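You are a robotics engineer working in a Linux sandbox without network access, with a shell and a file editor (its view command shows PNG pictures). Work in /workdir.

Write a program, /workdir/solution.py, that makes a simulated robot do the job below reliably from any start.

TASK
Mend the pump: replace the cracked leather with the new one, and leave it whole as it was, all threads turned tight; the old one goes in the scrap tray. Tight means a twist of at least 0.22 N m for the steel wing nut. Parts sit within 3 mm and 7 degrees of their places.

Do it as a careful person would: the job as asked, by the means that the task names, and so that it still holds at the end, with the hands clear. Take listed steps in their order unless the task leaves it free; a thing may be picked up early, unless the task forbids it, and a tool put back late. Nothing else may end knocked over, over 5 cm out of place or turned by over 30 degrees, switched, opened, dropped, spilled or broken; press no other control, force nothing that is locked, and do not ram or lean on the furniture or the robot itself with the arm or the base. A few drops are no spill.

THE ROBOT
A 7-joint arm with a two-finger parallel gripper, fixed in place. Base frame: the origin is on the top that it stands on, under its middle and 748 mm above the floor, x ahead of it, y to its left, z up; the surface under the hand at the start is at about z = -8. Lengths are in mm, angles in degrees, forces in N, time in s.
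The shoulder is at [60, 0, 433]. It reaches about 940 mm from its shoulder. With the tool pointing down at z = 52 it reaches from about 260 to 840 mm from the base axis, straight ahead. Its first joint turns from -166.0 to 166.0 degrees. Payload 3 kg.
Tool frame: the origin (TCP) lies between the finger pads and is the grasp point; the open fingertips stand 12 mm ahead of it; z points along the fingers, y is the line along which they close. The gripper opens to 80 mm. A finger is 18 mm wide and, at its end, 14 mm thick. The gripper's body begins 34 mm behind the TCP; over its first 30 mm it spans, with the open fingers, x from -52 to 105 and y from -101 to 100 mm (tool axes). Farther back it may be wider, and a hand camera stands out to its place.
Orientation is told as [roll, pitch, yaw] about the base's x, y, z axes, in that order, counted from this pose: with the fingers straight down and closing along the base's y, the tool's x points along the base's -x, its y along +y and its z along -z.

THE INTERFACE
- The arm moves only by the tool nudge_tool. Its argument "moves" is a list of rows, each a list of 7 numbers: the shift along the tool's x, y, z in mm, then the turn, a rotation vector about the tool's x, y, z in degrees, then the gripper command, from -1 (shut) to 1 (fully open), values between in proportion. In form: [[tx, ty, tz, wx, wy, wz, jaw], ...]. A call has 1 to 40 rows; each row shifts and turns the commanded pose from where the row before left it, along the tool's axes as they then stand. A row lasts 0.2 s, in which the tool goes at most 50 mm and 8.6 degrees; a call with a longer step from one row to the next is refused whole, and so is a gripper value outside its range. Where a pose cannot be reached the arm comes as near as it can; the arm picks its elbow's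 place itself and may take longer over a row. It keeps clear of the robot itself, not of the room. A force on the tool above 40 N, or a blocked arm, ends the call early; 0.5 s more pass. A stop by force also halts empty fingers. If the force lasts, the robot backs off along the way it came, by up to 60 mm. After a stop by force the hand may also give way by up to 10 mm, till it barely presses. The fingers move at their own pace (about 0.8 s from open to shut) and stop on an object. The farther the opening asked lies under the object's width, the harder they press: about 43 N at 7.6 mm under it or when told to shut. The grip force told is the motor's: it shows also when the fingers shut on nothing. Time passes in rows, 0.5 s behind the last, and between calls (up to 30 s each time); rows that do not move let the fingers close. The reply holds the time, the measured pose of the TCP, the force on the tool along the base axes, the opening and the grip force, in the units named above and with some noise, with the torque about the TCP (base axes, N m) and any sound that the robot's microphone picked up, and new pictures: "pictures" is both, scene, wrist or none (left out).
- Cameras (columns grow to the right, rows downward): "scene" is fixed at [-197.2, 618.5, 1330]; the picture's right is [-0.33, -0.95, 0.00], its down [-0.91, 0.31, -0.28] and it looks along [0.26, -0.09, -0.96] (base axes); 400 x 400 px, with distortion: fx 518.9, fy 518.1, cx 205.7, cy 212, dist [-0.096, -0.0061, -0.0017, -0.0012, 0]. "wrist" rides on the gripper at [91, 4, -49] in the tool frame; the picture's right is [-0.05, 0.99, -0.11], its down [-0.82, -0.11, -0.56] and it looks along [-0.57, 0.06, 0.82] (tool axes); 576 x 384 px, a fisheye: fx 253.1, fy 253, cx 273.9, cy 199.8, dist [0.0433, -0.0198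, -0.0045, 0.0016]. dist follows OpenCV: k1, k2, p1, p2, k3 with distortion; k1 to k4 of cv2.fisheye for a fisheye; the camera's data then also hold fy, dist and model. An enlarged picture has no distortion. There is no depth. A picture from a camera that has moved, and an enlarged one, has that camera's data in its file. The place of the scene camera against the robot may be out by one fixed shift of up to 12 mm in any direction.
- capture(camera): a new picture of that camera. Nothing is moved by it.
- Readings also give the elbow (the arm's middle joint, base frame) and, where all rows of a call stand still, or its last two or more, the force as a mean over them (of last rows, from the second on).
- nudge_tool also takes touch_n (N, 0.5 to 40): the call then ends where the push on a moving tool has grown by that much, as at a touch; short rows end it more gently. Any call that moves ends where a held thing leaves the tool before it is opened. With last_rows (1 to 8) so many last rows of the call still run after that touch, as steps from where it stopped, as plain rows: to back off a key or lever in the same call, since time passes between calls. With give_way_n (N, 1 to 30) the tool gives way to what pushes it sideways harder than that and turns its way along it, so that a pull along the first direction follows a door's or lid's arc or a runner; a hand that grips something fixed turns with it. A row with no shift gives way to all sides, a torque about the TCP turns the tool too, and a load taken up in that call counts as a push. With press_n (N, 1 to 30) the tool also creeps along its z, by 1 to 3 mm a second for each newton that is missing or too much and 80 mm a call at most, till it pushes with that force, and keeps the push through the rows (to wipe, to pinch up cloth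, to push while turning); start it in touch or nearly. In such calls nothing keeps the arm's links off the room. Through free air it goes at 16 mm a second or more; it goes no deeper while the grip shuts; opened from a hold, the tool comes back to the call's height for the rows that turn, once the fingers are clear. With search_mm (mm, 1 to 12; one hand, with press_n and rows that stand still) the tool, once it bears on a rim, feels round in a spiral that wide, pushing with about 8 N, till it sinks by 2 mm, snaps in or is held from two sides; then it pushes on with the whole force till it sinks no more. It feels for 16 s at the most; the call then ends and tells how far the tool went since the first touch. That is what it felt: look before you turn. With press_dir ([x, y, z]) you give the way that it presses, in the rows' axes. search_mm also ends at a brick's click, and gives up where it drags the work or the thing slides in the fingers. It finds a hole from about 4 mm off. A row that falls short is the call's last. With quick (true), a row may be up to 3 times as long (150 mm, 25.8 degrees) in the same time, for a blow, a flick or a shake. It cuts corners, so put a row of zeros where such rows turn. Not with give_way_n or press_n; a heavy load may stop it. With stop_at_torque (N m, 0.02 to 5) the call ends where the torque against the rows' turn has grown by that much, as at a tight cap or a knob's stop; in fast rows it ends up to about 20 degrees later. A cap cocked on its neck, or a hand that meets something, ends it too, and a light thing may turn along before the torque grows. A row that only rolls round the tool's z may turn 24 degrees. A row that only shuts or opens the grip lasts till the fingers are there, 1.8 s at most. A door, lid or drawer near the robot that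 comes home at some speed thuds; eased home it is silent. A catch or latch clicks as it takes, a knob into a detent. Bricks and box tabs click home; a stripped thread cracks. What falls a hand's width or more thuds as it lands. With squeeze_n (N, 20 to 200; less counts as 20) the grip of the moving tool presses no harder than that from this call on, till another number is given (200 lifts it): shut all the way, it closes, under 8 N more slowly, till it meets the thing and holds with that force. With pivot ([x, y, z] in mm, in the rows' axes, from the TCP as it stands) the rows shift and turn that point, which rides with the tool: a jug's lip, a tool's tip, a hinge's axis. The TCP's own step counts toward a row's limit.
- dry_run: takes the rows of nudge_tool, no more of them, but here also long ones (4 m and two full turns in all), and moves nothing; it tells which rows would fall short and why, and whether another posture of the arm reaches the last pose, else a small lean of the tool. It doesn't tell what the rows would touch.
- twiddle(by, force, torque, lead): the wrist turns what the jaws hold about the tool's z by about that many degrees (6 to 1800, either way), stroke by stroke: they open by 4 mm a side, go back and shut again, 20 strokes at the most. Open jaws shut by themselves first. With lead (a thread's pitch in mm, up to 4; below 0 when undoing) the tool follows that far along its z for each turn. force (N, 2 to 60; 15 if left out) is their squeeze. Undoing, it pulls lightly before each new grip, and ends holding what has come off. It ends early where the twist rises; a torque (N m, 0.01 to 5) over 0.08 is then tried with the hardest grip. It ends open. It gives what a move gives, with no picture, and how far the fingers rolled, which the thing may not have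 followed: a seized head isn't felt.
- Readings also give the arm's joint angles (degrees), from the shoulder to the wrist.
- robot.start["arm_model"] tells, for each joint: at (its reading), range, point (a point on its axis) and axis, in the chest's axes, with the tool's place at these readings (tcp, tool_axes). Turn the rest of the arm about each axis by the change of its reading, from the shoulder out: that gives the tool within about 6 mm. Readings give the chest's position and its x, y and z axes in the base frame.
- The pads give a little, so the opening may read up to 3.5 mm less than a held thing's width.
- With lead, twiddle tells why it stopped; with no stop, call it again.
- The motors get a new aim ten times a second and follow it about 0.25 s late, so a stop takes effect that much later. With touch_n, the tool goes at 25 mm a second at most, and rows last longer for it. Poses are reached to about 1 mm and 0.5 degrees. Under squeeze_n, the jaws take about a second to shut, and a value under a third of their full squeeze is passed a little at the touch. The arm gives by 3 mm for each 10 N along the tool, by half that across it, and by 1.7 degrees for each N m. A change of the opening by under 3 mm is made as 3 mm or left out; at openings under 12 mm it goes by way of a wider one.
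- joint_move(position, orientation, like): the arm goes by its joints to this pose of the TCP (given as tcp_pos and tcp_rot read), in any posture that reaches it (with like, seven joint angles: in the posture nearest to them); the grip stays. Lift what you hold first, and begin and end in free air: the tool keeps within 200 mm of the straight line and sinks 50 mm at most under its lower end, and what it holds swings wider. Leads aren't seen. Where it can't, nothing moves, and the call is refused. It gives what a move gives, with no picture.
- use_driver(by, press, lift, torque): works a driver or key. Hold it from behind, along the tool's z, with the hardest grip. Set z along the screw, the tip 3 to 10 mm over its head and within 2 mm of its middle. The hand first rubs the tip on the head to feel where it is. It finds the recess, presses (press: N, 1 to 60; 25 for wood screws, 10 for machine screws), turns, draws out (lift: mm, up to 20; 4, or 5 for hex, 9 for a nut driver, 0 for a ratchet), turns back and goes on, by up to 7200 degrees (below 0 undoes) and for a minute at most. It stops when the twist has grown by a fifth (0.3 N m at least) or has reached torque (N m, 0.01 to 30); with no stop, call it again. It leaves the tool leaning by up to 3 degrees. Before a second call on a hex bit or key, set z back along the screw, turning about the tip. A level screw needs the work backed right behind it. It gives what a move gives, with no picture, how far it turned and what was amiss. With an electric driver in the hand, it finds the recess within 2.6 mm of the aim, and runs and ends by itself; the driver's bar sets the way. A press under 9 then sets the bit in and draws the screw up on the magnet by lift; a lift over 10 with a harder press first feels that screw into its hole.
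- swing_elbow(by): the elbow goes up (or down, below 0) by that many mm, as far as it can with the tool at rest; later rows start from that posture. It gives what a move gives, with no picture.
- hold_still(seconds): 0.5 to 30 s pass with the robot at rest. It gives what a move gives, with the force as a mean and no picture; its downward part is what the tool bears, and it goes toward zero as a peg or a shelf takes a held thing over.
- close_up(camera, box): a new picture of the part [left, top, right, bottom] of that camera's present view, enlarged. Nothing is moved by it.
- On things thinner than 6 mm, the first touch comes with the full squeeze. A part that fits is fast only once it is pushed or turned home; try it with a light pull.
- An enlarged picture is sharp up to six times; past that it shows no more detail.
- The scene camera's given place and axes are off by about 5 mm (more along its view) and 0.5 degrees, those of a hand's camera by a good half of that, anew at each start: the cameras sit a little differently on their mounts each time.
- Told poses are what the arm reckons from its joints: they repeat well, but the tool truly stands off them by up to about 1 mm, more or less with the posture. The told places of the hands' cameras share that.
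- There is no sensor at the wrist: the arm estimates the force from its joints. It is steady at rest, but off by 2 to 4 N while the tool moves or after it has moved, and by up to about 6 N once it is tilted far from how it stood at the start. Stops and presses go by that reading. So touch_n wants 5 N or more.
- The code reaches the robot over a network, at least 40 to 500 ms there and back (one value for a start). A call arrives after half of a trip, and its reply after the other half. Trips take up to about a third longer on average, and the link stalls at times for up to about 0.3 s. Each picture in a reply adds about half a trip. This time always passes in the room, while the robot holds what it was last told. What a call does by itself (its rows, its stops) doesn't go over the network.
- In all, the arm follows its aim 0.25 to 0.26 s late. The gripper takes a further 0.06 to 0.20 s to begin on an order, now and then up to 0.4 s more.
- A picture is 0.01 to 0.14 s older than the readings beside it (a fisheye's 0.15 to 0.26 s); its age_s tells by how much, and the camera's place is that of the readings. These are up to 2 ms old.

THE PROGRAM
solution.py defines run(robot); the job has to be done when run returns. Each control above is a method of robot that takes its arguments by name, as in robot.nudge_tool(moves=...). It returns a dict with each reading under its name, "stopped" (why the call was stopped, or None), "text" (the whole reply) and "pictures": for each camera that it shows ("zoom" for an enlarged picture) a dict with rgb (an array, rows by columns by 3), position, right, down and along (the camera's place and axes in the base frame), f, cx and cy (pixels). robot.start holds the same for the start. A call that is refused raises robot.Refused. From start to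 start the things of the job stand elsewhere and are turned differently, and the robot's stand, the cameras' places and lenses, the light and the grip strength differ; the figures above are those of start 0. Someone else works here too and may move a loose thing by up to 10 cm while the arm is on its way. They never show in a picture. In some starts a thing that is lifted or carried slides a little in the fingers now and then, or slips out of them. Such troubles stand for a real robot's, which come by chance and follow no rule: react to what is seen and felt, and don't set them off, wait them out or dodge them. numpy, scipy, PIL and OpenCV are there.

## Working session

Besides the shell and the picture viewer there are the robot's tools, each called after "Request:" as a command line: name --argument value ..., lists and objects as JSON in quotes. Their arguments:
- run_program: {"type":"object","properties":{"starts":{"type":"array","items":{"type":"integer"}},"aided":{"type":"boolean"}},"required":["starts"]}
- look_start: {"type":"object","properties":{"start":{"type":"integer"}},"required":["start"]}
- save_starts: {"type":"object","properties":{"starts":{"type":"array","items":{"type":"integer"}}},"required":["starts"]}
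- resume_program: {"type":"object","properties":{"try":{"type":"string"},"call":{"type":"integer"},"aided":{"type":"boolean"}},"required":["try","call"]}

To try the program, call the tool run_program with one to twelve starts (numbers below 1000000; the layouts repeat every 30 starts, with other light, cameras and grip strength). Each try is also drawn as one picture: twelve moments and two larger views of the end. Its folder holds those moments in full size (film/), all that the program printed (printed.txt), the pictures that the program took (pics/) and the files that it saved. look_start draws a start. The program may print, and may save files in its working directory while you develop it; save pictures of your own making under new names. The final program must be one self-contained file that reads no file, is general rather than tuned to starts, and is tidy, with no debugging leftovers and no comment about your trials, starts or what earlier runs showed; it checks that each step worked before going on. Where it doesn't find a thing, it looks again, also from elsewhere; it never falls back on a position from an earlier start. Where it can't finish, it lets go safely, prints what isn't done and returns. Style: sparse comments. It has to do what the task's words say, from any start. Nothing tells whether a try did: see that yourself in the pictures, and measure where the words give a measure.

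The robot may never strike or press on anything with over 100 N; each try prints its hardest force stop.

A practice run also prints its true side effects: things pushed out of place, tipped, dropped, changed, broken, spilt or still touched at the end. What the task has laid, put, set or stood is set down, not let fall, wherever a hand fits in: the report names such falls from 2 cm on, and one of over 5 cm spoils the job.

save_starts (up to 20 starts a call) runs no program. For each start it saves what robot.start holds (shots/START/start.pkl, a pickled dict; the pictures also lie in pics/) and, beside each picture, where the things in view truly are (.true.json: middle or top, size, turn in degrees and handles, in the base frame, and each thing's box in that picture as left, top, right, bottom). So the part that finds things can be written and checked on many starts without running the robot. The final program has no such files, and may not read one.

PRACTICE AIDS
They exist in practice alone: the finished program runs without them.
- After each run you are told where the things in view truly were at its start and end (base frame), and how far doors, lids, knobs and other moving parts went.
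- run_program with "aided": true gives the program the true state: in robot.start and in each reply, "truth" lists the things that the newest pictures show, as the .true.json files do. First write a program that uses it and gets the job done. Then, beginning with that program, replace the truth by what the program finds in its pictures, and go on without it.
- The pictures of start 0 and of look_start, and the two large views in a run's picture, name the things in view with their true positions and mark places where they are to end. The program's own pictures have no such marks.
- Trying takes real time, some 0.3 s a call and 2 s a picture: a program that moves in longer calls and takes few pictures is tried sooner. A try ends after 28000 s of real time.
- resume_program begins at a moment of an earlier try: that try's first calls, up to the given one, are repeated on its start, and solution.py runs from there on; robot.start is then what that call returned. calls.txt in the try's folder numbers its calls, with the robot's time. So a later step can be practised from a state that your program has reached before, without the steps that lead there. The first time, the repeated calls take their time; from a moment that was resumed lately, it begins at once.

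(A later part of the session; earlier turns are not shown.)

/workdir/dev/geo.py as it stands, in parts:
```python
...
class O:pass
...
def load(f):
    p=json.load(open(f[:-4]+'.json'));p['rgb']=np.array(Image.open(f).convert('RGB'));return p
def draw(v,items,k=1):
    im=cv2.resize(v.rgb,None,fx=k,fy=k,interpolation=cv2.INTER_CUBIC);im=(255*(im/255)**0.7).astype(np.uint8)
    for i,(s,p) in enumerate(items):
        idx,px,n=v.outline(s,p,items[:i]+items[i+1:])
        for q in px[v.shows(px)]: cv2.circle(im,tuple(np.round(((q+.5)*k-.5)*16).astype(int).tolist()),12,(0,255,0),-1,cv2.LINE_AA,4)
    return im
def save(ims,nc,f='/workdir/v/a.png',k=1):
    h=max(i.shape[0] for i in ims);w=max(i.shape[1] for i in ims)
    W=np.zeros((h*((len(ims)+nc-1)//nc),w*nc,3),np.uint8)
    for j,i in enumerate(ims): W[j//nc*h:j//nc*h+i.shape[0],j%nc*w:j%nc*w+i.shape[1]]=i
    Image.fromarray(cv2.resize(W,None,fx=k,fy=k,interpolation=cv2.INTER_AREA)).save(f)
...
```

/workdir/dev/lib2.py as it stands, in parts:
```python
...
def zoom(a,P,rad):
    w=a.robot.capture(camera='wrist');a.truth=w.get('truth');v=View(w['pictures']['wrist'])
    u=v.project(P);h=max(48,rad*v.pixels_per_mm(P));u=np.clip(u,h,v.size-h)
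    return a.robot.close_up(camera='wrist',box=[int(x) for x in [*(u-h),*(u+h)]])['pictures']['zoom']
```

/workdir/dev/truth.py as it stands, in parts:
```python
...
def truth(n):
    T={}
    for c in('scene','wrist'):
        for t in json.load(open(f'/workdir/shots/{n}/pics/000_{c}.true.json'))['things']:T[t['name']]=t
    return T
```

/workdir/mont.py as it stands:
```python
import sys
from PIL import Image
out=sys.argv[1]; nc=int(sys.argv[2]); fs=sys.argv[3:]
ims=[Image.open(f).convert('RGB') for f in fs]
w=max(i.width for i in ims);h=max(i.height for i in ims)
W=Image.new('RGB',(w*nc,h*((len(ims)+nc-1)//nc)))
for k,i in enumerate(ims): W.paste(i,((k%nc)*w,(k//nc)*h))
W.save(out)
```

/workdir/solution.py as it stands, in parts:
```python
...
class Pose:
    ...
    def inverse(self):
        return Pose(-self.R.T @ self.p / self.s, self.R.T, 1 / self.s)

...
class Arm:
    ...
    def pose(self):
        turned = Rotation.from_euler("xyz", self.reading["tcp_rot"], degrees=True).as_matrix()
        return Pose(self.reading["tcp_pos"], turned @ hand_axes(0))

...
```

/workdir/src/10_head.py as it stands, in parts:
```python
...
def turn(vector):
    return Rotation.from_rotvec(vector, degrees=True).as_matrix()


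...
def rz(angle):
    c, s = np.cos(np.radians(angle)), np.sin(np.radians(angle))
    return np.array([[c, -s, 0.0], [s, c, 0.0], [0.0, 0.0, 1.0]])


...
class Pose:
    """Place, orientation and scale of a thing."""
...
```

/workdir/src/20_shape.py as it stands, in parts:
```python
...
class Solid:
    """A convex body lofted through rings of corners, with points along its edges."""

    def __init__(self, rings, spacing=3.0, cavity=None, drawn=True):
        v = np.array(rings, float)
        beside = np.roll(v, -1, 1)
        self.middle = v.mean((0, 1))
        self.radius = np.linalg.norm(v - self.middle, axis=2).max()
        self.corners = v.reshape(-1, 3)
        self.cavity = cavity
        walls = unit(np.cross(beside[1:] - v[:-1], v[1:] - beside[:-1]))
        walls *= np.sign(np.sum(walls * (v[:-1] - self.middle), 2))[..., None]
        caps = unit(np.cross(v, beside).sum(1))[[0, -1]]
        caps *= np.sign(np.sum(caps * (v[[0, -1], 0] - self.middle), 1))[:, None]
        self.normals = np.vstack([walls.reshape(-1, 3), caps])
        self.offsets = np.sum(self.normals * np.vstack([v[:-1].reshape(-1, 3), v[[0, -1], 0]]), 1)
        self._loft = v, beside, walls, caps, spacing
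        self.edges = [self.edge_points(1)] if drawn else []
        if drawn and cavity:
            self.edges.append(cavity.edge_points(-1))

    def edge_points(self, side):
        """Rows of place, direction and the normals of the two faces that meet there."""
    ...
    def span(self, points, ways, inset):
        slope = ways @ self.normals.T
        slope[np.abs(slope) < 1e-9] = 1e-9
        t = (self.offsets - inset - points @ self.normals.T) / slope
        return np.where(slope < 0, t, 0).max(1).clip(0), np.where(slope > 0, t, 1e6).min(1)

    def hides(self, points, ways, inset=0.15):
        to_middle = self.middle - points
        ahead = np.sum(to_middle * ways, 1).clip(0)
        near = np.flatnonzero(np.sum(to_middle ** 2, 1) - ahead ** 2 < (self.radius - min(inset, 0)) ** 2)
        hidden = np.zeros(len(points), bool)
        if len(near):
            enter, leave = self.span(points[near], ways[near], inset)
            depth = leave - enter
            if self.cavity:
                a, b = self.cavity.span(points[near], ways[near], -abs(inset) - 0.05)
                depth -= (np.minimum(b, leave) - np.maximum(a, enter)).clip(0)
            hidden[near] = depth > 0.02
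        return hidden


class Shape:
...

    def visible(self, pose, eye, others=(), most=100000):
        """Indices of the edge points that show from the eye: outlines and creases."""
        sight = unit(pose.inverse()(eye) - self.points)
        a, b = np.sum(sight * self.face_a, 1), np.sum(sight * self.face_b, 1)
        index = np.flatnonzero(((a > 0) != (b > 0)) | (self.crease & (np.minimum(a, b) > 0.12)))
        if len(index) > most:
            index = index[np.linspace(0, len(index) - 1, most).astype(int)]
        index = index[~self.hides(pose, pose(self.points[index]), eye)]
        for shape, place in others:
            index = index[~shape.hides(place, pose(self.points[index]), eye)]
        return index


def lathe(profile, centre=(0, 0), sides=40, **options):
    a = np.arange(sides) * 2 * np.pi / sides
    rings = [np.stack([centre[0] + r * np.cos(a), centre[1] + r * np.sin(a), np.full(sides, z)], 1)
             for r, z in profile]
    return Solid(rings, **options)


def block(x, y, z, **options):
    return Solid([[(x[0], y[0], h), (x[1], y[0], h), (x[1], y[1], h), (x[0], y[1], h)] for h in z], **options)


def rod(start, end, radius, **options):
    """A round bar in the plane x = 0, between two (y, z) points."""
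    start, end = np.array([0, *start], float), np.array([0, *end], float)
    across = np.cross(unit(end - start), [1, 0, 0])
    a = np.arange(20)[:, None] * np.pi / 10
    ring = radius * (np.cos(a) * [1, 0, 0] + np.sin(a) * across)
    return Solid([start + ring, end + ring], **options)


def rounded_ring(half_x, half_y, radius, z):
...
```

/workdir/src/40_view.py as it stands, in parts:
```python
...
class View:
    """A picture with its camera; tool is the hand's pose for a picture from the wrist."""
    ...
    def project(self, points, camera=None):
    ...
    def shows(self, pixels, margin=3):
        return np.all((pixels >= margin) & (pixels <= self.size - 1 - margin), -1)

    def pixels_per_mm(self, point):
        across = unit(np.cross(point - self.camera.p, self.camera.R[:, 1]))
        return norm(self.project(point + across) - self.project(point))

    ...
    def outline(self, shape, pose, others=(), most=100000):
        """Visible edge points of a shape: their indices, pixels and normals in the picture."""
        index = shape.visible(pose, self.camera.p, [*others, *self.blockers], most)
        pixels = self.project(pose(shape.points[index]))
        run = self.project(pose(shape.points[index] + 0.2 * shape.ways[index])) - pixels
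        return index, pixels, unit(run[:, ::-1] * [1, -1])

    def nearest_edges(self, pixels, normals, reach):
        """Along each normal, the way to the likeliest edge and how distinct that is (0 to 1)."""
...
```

View /workdir/v/a.png

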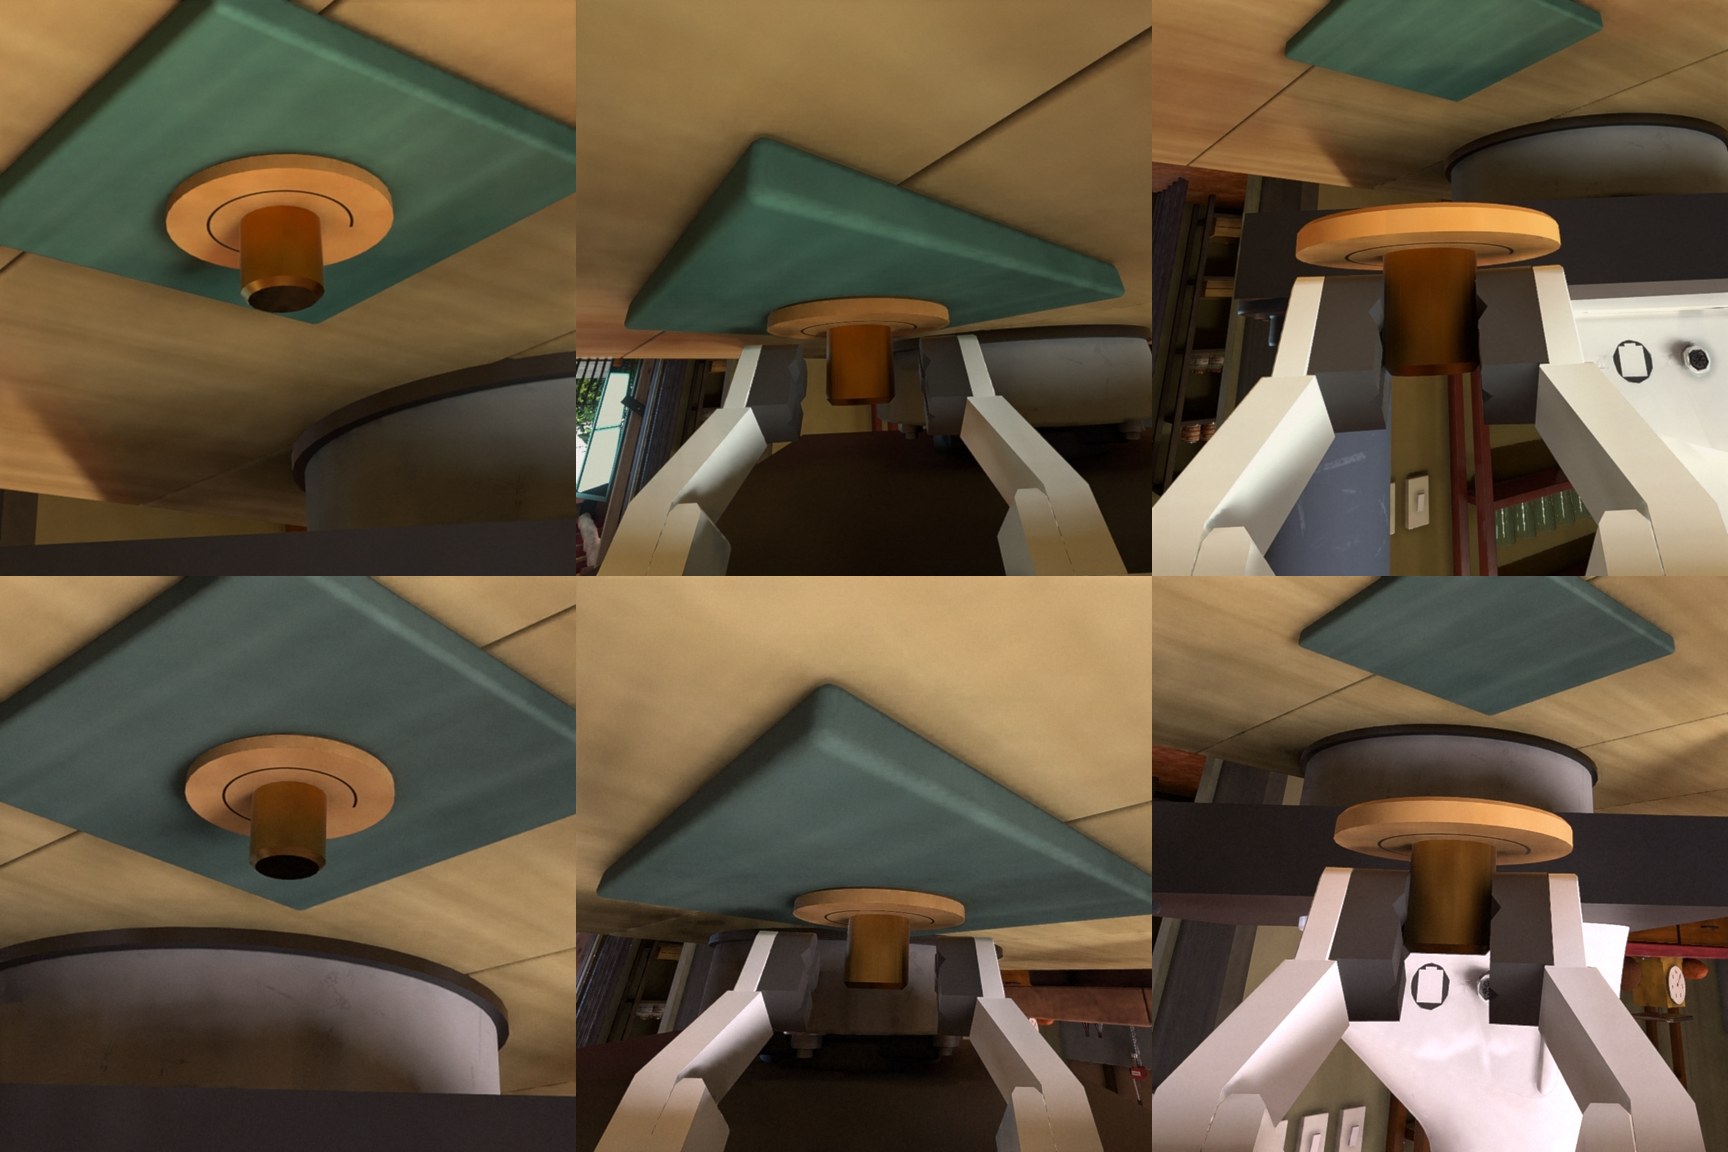

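```bash
cd /workdir && cat > dev/finger.py <<'E'
from geo import *
F=dict(px=8.75,z0=-6,z1=12,py0=11,py1=10.3,wy0=15.2,wy1=14,lx0=8.75,lx1=10.4,la0=8,lb0=15.2,la1=20,lb1=26.4,lz1=-20,lz2=-22)
try:F.update(json.load(open('/workdir/dev/finger.json')))
except Exception:pass
def finger(F):
    g=O();g.__dict__.update(F)
    ring=lambda x,a,b,z,z2=None:[(-x,a,z),(x,a,z),(x,b,z if z2 is None else z2),(-x,b,z if z2 is None else z2)]
    return Shape(Solid([ring(g.px,0,g.py0,g.z0),ring(g.px,0,g.py1,g.z1)],1),
      Solid([ring(g.px,g.py0,g.wy0,g.z0),ring(g.px,g.py1,g.wy1,g.z1)],1),
      Solid([ring(g.lx0,g.la0,g.lb0,g.z0),ring(g.lx1,g.la1,g.lb1,g.lz1)],1))
def tool(pos,rot): return Pose(pos,Rotation.from_euler('xyz',rot,degrees=True).as_matrix()@np.diag([-1.,1,-1]))
M9=Pose([0.27,3.29,2.9],turn([-0.09,-0.15,0.05]))
D=[pickle.load(open(f,'rb')) for f in sorted(glob.glob('/workdir/runs/011_start9/*.pkl'))]
if __name__=='__main__':
    ims=[];S=finger(F)
    for pos,rot,o,pic,tr in D[:6]:
        T=tool(pos,rot);v=View(pic,T,M9);print(o)
        ims.append(draw(v,[(S,T@Pose([0,k*o/2,0],rz(90-90*k))) for k in(1,-1)]))
    save(ims,3)
E
cd dev && python3 finger.py
```

```text
52.7
65.7
30.0
42.0
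15.8
30.9
```

View /workdir/v/a.png

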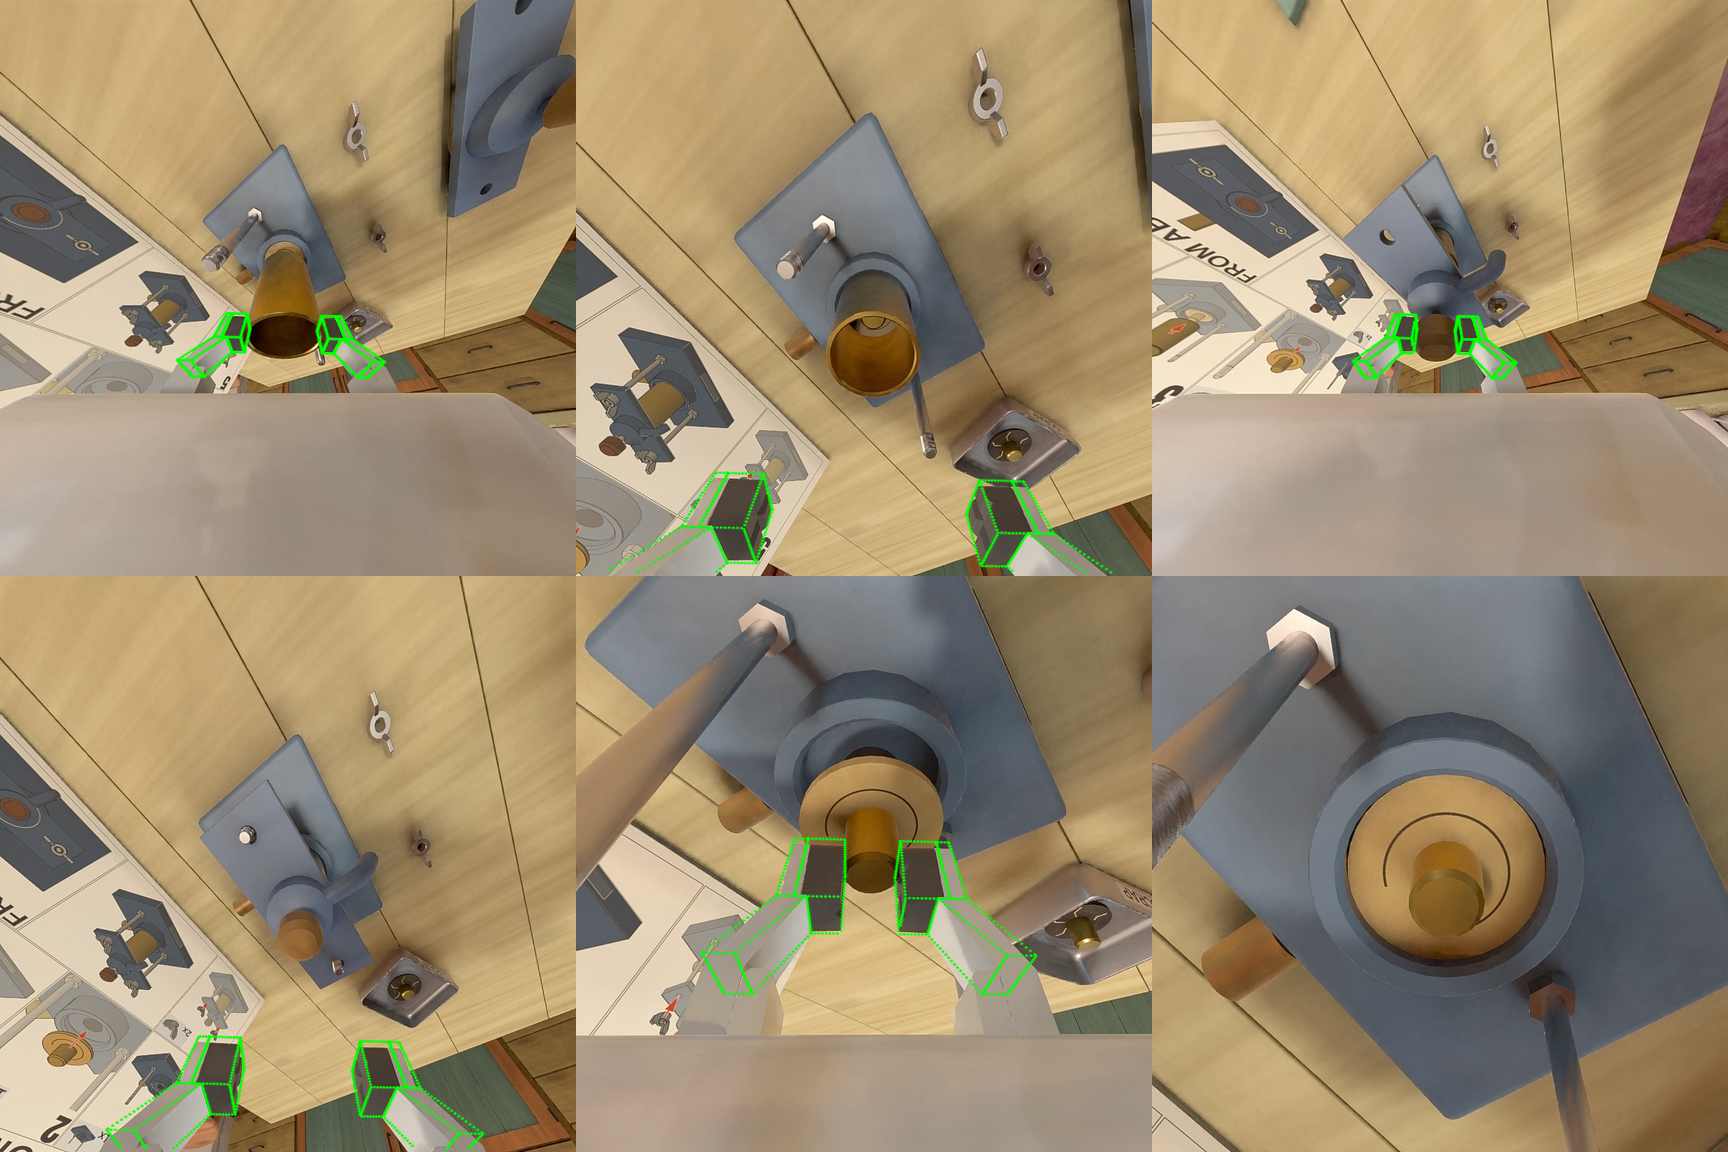

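```bash
cd /workdir && cat > dev/fingerfit.py <<'E'
from finger import *
V=[]
for pos,rot,o,pic,tr in D:
    if pic['f']>300:V.append((View(pic,tool(pos,rot)),o,'m9'))
import re
for run,m in(('018_start29','m29'),('018_start10','m10')):
    L=[l for l in open(f'/workdir/runs/{run}/printed.txt') if l.startswith(('way','grip'))]
    for l,f in zip(L,sorted(glob.glob(f'/workdir/runs/{run}/pics/*zoom.png'))):
        p=eval(re.search(r' p (\[.*?\])',l)[1]);r=eval(re.search(r' r (\[.*?\])',l)[1]);o=float(re.search(r' o (\S+)',l)[1])
        V.append((View(load(f),tool(p,r)),o,m))
X={};SIG={}
for k,v in F.items():X['g.'+k]=v;SIG['g.'+k]=1.5
X['g.z1']=10
for m in('m9','m29','m10'):
    for i,v in enumerate([0.27,3.29,2.9,-.09,-.15,.05]):X[f'{m}.{i}']=v*(m=='m9');SIG[f'{m}.{i}']=(3 if i<3 else .3)*(.003 if m=='m9' else 1)
def cam(X,v,m):return v.told@Pose([X[f'{m}.{i}'] for i in range(3)],turn([X[f'{m}.{i}'] for i in range(3,6)]))
X0=dict(X);keys=list(X);sig=np.array([SIG[k] for k in keys])
for it,(mm,ms) in enumerate([(1,'m9')]*3+[(.5,'m9')]*3+[(3,0)]*5+[(1.5,0)]*4+[(.7,0)]*3+[(.4,1)]*4):
    S=finger({k:X['g.'+k] for k in F});M=[]
    for v,o,m in V:
        if ms=='m9' and m!='m9':continue
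        v.camera=cam(X,v,m)
        for k in(1,-1):
            p=v.tool@Pose([0,k*o/2,0],rz(90-90*k));idx,px,n=v.outline(S,p);ok=v.shows(px,8)&(S.points[idx,2]>X['g.lz1']+.5);idx,px,n=idx[ok],px[ok],n[ok]
            if len(idx)<5:continue
            sc=v.pixels_per_mm(p.p);reach=max(1,mm*sc);d,c=v.nearest_edges(px,n,reach)
            M.append((v,m,p,idx,px+d[:,None]*n,n,c/(1+(d/(.7*reach))**2)/np.hypot(.7,.15*sc),d/sc,c))
    res=lambda X,S:np.concatenate([w*np.sum(n*(v.project(p(S.points[idx]),cam(X,v,m))-q),1) for v,m,p,idx,q,n,w,_,_ in M])/3
    r=res(X,S);J=np.zeros((len(r),len(keys)))
    for j,k in enumerate(keys):
        if k[0]=='g' and not ms or k=='g.lz1':continue
        Y=dict(X);Y[k]+=1e-6;J[:,j]=(res(Y,finger({k:Y['g.'+k] for k in F}))-r)/1e-6
    dx=np.linalg.solve(J.T@J+np.diag(sig**-2.),-J.T@r-np.array([(X[k]-X0[k])*(k[0]=='m') for k in keys])/sig**2)
    for k,d in zip(keys,dx):X[k]+=d
    print(it,len(r),np.median(abs(np.concatenate([m[7][m[8]>.4] for m in M]))).round(3),end='; ')
print({k:round(float(v),2) for k,v in X.items()})
ims=[draw(v,[(S,v.tool@Pose([0,k*o/2,0],rz(90-90*k))) for k in(1,-1)]) for v,o,m in V]
print(len(ims));save([ims[i] for i in(2,4,-12,-8,-5,-1)],3)
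E
cd dev && python3 fingerfit.py
```

```text
0 1701 0.511; 1 1667 0.373; 2 1631 0.269; 3 1628 0.2; 4 1630 0.189; 5 1572 0.18; 6 6327 1.265; 7 6387 0.421; 8 6405 0.262; 9 6442 0.207; 10 6439 0.197; 11 6439 0.185; 12 6453 0.178; 13 6450 0.177; 14 6448 0.177; 15 6448 0.168; 16 6431 0.166; 17 6426 0.164; 18 6423 0.156; 19 6465 0.144; 20 6473 0.14; 21 6471 0.139; {'g.px': 8.52, 'g.z0': -5.74, 'g.z1': 9.86, 'g.py0': 9.45, 'g.py1': 9.48, 'g.wy0': 14.53, 'g.wy1': 14.39, 'g.lx0': 8.85, 'g.lx1': 10.28, 'g.la0': 8.04, 'g.lb0': 15.61, 'g.la1': 15.95, 'g.lb1': 23.79, 'g.lz1': -20.0, 'g.lz2': -22.0, 'm9.0': 0.27, 'm9.1': 3.29, 'm9.2': 2.9, 'm9.3': -0.09, 'm9.4': -0.15, 'm9.5': 0.05, 'm29.0': 1.48, 'm29.1': -0.69, 'm29.2': 4.45, 'm29.3': -0.11, 'm29.4': 0.02, 'm29.5': -0.25, 'm10.0': 2.1, 'm10.1': 0.42, 'm10.2': -0.86, 'm10.3': 0.03, 'm10.4': -0.12, 'm10.5': 0.17}
20
```

View /workdir/v/a.png

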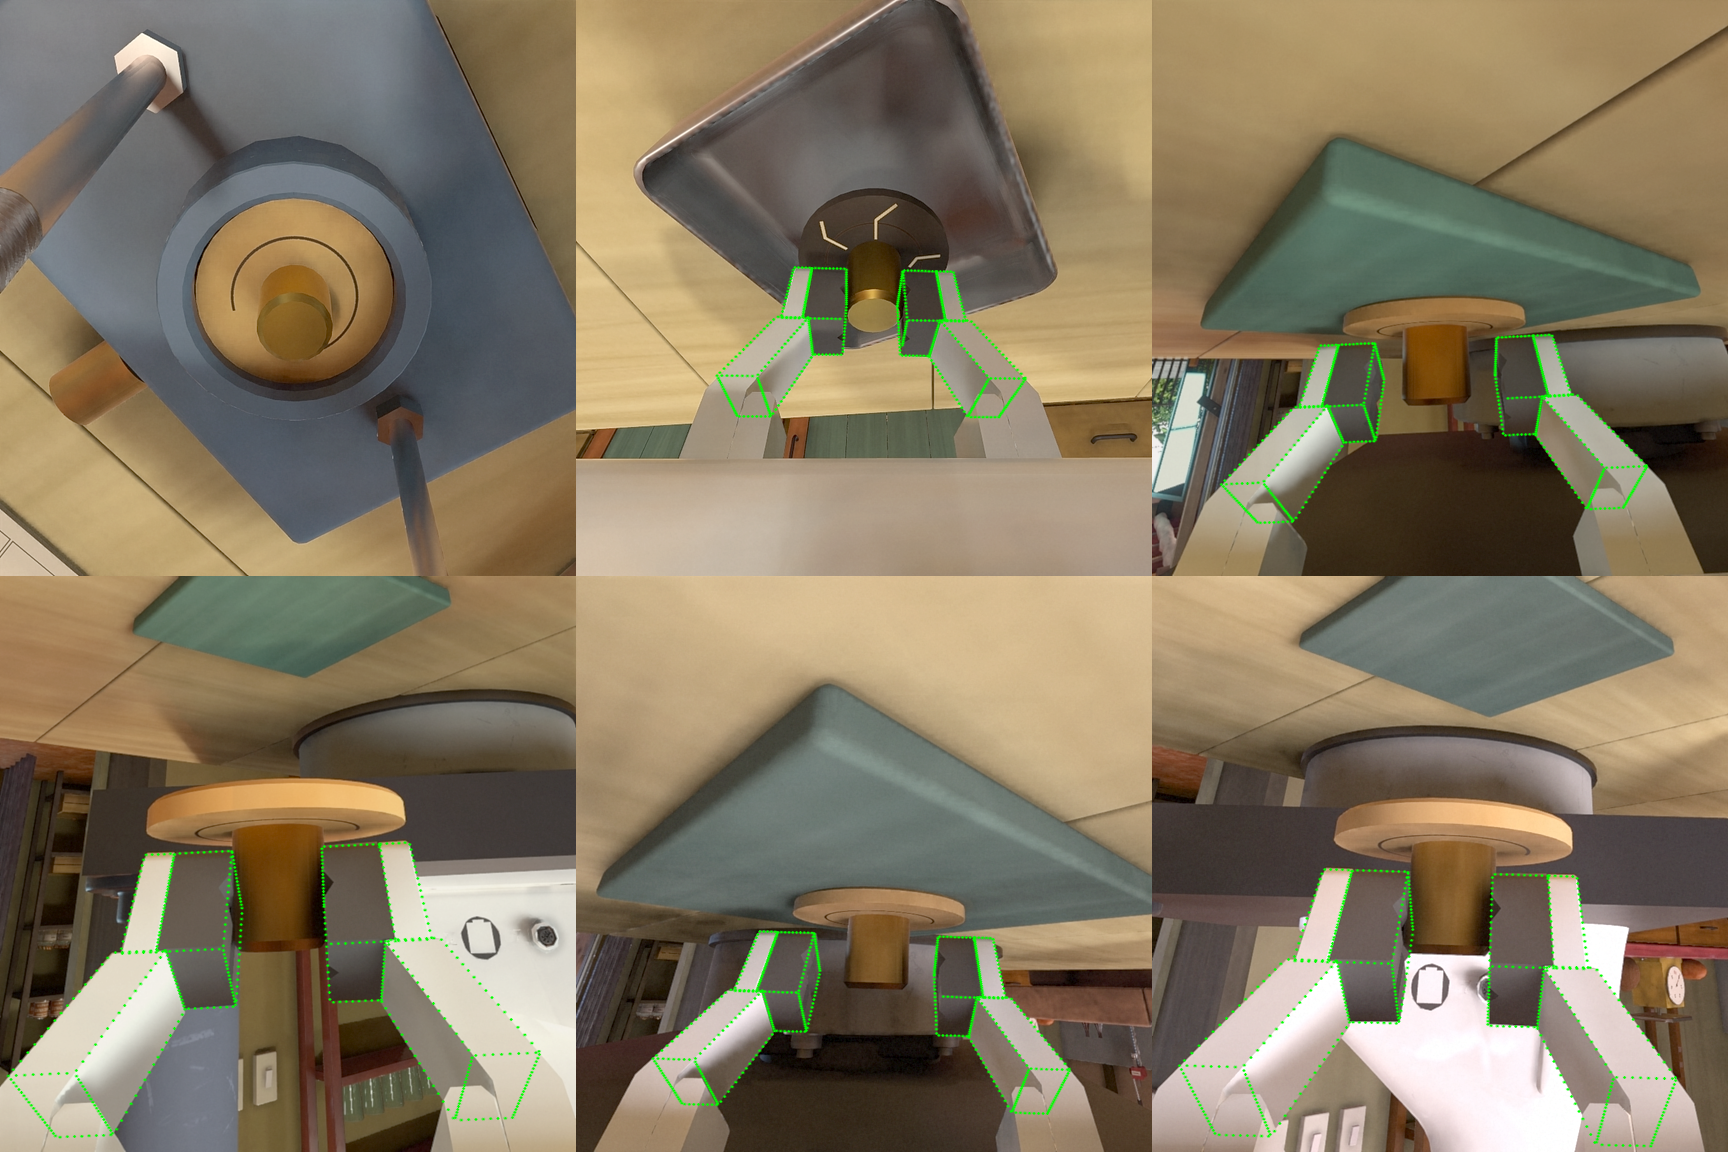

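```bash
cd /workdir
cat > src/30_parts.py <<'E'
# ---------------------------------------------------------------- the things
# Nominal sizes; the real ones are measured as a scale. Each part has its origin under its axis.

STUD_X, STUD_TOP, SOCKET_TOP = 58.0, 147.3, 49.8
LEATHER_SEAT, BARREL_SEAT, HEAD_SEAT, NUT_SEAT, KNOB_TOP = 40.0, 44.0, 110.0, 134.0, 188.0


def foot_solids():
    rim = [(5.6 * (1 - np.sin(a)), 5.6 * (1 - np.cos(a))) for a in np.radians([10, 30, 60, 90])]
    rim += [(inset, 26.2 - z) for inset, z in rim[::-1]]
    socket = lathe([(25.5, LEATHER_SEAT), (25.5, 47.9)])
    chamfer = lathe([(25.5, 47.9), (27.6, SOCKET_TOP)])
    solids = [Solid([rounded_ring(90 - inset, 60 - inset, 5.6 - inset, z) for inset, z in rim], 4),
              lathe([(34, 26.2), (34, SOCKET_TOP)], sides=28, cavities=(socket, chamfer)),
              rod((50, 14.3), (87.9, 14.3), 9.4)]
    for x in (-STUD_X, STUD_X):
        solids.append(lathe([(3.83, 26.2), (3.83, STUD_TOP - 0.85), (3, STUD_TOP)], (x, 0), 16, spacing=2))
        solids.append(lathe([(8.9, 26.2), (8.9, 33)], (x, 0), 6))
    return solids


def barrel_solids(z=0.0):
    return [lathe([(25, z), (25, z + 80)], spacing=2, cavities=[lathe([(22.6, z), (22.6, z + 80)], spacing=2)])]


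def head_solids(z=0.0):
    holes = [lathe([(4.9, z + 14), (4.9, z + 23.5)], (x, 0), 16, spacing=1) for x in (-STUD_X, STUD_X)]
    spout = [(-15, z + 33.8), (-42.3, z + 33.9), (-52, z + 28.9), (-57.9, z + 17.3)]
    return [block((-74, 74), (-26.9, 26.9), (z + 14, z + 23.5), spacing=2, cavities=holes),
            lathe([(18.55, z), (20, z + 4), (20, z + 14)], sides=28),
            lathe([(23.1, z + 23.5), (23.1, z + 39.8), (5.55, z + 52)], sides=28),
            lathe([(4, z + 50), (4, z + 60)], sides=12),
            lathe([(10.4, z + 57.9), (14, z + 61.1), (14, z + 73.9), (9.95, z + 78)], sides=28, spacing=2),
            *[rod(a, b, 6.55) for a, b in zip(spout, spout[1:])]]


def nut_solids():
    wing = [(7, 2.2), (13.8, 4.2), (20.9, 13.1), (20.7, 22), (12.4, 22), (7, 11.6)]
    hole = lathe([(4.35, 0), (4.35, 11.6)], sides=20, spacing=1)
    return [lathe([(9.04, 0), (9.04, 11.6)], sides=28, spacing=1, cavities=[hole]),
            *[Solid([[(side * r, y, z) for r, z in wing] for y in (-1.87, 1.87)], 1) for side in (-1, 1)]]


def finger_solids():
    return [block((-8.5, 8.5), (0, 9.45), (-5.75, 9.85), spacing=1),
            block((-8.5, 8.5), (9.45, 14.45), (-5.75, 9.85), spacing=1),
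            Solid([box_ring((-8.85, 8.85), (8.05, 15.6), -5.75), box_ring((-10.4, 10.4), (16.5, 24.4), -21)], 1.5),
            block((-10.7, 10.7), (13, 26.5), (-38, -20), drawn=False)]


FOOT = Shape(*foot_solids())
BARREL = Shape(*barrel_solids())
HEAD = Shape(*head_solids())
NUT = Shape(*nut_solids())
PUMP = Shape(*foot_solids(), *barrel_solids(BARREL_SEAT), *head_solids(HEAD_SEAT))
LEATHER = Shape(lathe([(25, 0), (25, 4)], spacing=2), lathe([(9, 4), (9, 20.4), (7.4, 22)], sides=28, spacing=1.2))
TRAY = Shape(Solid([rounded_ring(59, 49, 10, 0), rounded_ring(65.5, 55.5, 14, 28)],
                   cavities=[Solid([rounded_ring(55, 45, 8, 4), rounded_ring(62, 52, 11, 28)])]))
LEAFLET = Shape(Solid([box_ring((-210, 210), (-96, -93), 1), box_ring((-210, 210), (40, 43), 264)], 8),
                Solid([box_ring((-150, 150), (-92, 97), 0), box_ring((-150, 150), (42, 45), 255)], drawn=False))
FINGER = Shape(*finger_solids())
HAND = Shape(Solid([box_ring((-19, 19), (-100, 100), -34), box_ring((-31, 31), (-102, 102), -100)], 14),
             block((-52, -20), (-20, 20), (-85, -45), spacing=14))
STAND = Shape(block((-200, 146), (-130, 218), (66, 100), drawn=False),
              lathe([(95, 100), (95, 520)], (45, 0), 12, drawn=False),
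              lathe([(38, 100), (38, 900)], (-160, 180), 12, drawn=False))


E
python3 - <<'E'
s=open('/workdir/src/20_shape.py').read()
s=s.replace("spacing=3.0, cavity=None, drawn=True","spacing=3.0, cavities=(), drawn=True").replace("self.cavity = cavity","self.cavities = cavities")
s=s.replace('''        self.edges = [self.edge_points(1)] if drawn else []
        if drawn and cavity:
            self.edges.append(cavity.edge_points(-1))
''','''        self.edges = [self.edge_points(1), *[cavity.edge_points(-1) for cavity in cavities]] if drawn else []
''')
s=s.replace('''            if self.cavity:
                a, b = self.cavity.span(''','''            for cavity in self.cavities:
                a, b = cavity.span(''')
s=s.replace('''def block(x, y, z, **options):
    return Solid([[(x[0], y[0], h), (x[1], y[0], h), (x[1], y[1], h), (x[0], y[1], h)] for h in z], **options)
''','''def box_ring(x, y, z):
    return [(x[0], y[0], z), (x[1], y[0], z), (x[1], y[1], z), (x[0], y[1], z)]


def block(x, y, z, **options):
    return Solid([box_ring(x, y, level) for level in z], **options)
''')
s=s.replace('''    def visible(self, pose''','''    def distance(self, pose, points):
        """A lower bound of each point's distance from the shape."""
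        points = pose.inverse()(points)
        return pose.s * np.min([(points @ s.normals.T - s.offsets).max(-1) for s in self.solids], 0)

    def visible(self, pose''')
s=s.replace("a = np.arange(20)[:, None] * np.pi / 10","a = np.arange(16)[:, None] * np.pi / 8")
open('/workdir/src/20_shape.py','w').write(s)
E
cat > dev/dv.py <<'E'
import sys,json,glob,pickle,time,os
for f in sorted(glob.glob('/workdir/src/*.py')): exec(compile(open(f).read(),f,'exec'))
from PIL import Image
np.set_printoptions(precision=2,suppress=True,linewidth=160)
def truth(n):
    T={}
    for c in('scene','wrist'):
        for t in json.load(open(f'/workdir/shots/{n}/pics/000_{c}.true.json'))['things']:T[t['name']]=t
    return T
def load(f):
    p=json.load(open(f[:-4]+'.json'));p['rgb']=np.array(Image.open(f).convert('RGB'));return p
def draw(v,items,k=1,text=None,most=100000):
    im=cv2.resize(v.rgb,None,fx=k,fy=k,interpolation=cv2.INTER_CUBIC);im=(255*(im/255)**0.8).astype(np.uint8)
    for i,(s,p) in enumerate(items):
        idx,px,n=v.outline(s,p,items[:i]+items[i+1:],most)
        for q in px[v.shows(px)]: cv2.circle(im,tuple(np.round(((q+.5)*k-.5)*16).astype(int).tolist()),10,(0,255,0),-1,cv2.LINE_AA,4)
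    if text is not None:cv2.putText(im,str(text),(4,20),0,.6,(255,0,0),2)
    return im
def save(ims,nc,f='/workdir/v/a.png',k=1):
    h=max(i.shape[0] for i in ims);w=max(i.shape[1] for i in ims)
    W=np.zeros((h*((len(ims)+nc-1)//nc),w*nc,3),np.uint8)
    for j,i in enumerate(ims): W[j//nc*h:j//nc*h+i.shape[0],j%nc*w:j%nc*w+i.shape[1]]=i
    Image.fromarray(cv2.resize(W,None,fx=k,fy=k,interpolation=cv2.INTER_AREA)).save(f)
E
cat runs/005_start9/solution.py | sed -n '/^def run/,$p' | head -40; head -c 1500 runs/005_start9/printed.txt; python3 mont.py v/a.png 5 runs/005_start9/pics/*zoom.png; python3 -c "
from PIL import Image
i=Image.open('/workdir/v/a.png');i.resize((i.width//2,i.height//2)).save('/workdir/v/a.png')"
```

```text
def run(robot):
    a=Arm(robot);tr=robot.start['truth'];a.scene=robot.start['pictures']['scene']
    b=things(tr,'brass pump barrel')[0];c=np.array(b['centre']);yaw=b['yaw']
    Rp=rz(yaw)
    nuts=sorted(things(tr,'steel wing nut'),key=lambda t:-(Rp.T@t['centre'])[0])
    n=np.array(nuts[0]['centre']);z0=nuts[0]['foot_top_z'][0]
    a.go([*a.p[:2],400])
    a.go([*n[:2],400],yaw+180)
    a.grip(36)
    P=np.array([*n[:2],z0+60])
    for i in range(4):
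        a.go(P,yaw+180);a.log('conv %s'%P)
    for i in range(3):
        a.rows([[0.3,0,0,0,0,0,a.jaw]]);a.log('small')
    for h in(20,17,15,13,11,9,7):
        a.go([*n[:2],z0+h+12],yaw+180,touch_n=8);a.log('h%d'%h)
        a.grip(0,squeeze_n=20);a.log('   shut')
        if h in(15,7):
            a.zoom(n,30);a.szoom(n+[0,0,30],120);a.szoom(n+[0,0,10],50)
        a.grip(36)
    a.go([*n[:2],z0+80],yaw+180)
    a.go([*n[:2],z0+80],yaw+120);a.szoom(a.p+[0,0,40],120)
    a.go([*n[:2],z0+80],yaw+210);a.szoom(a.p+[0,0,40],120)
    a.go([*n[:2],z0+80],yaw+300);a.szoom(a.p+[0,0,40],120)
conv [  48. -509.  195.] t 6.7 p [47.6, -509.6, 195.3] r [0.1, 0.1, -54.2] F [-0.3, -1.9, 2.1] T [0.34, -0.2, 0.1] o 35.7 g 0.0 j7 -38.3 []
conv [  48. -509.  195.] t 7.8 p [47.4, -508.2, 194.6] r [0.1, 0.1, -54.2] F [-0.2, -1.4, 1.5] T [0.19, -0.07, 0.07] o 35.7 g 0.0 j7 -38.3 []
conv [  48. -509.  195.] t 8.9 p [48.2, -509.5, 194.7] r [-0.2, -0.2, -53.7] F [-1.3, -0.4, 1.8] T [-0.01, -0.15, 0.23] o 35.7 g 0.1 j7 -38.5 []
conv [  48. -509.  195.] t 10.1 p [48.5, -508.5, 195.7] r [0.1, 0.0, -54.2] F [-0.2, -2.3, 0.8] T [0.25, -0.25, 0.12] o 35.7 g 0.0 j7 -38.2 []
small t 11.2 p [48.5, -508.4, 195.5] r [0.2, 0.1, -54.2] F [-0.2, -2.4, 0.8] T [0.25, -0.23, 0.12] o 35.7 g 0.1 j7 -38.2 []
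small t 12.3 p [47.5, -508.4, 195.6] r [0.2, 0.1, -54.2] F [-0.2, -2.9, 1.1] T [0.33, -0.18, 0.1] o 35.7 g 0.1 j7 -38.4 []
small t 13.4 p [47.6, -508.4, 195.6] r [0.2, 0.1, -54.2] F [-0.3, -3.0, 1.1] T [0.34, -0.19, 0.11] o 35.7 g 0.1 j7 -38.4 []
h20 t 15.5 p [48.0, -508.8, 166.8] r [-0.2, -0.2, -53.7] F [-1.9, -2.1, 2.6] T [0.29, -0.25, 0.25] o 35.7 g 0.1 j7 -38.9 []
   shut t 18.2 p [48.0, -508.7, 166.5] r [-0.2, -0.1, -53.7] F [-1.9, -2.0, 2.5] T [0.28, -0.24, 0.25] o 0.0 g 0.1 j7 -38.9 ['mean force: [-1.85, -2.1, 2.49]']
h17 t 20.9 p [48.1, -508.6, 164.5] r [-0.2, -0.1, -54.2] F [0.4, -1.4, 0.7] T [0.11, -0.11, 0.22] o 35.9 g 0.0 j7 -38.5 []
   shut t 23.6 p [48.1, -508.8, 164.4] r [0.2, 0.1, -54.2] F [-0.3, -0.8, 1.4] T [0.09, -0.04, 0.24] o 0.0 g 0.1 j7 -38.7 ['mean force: [-0.13, -0.85, 1
```

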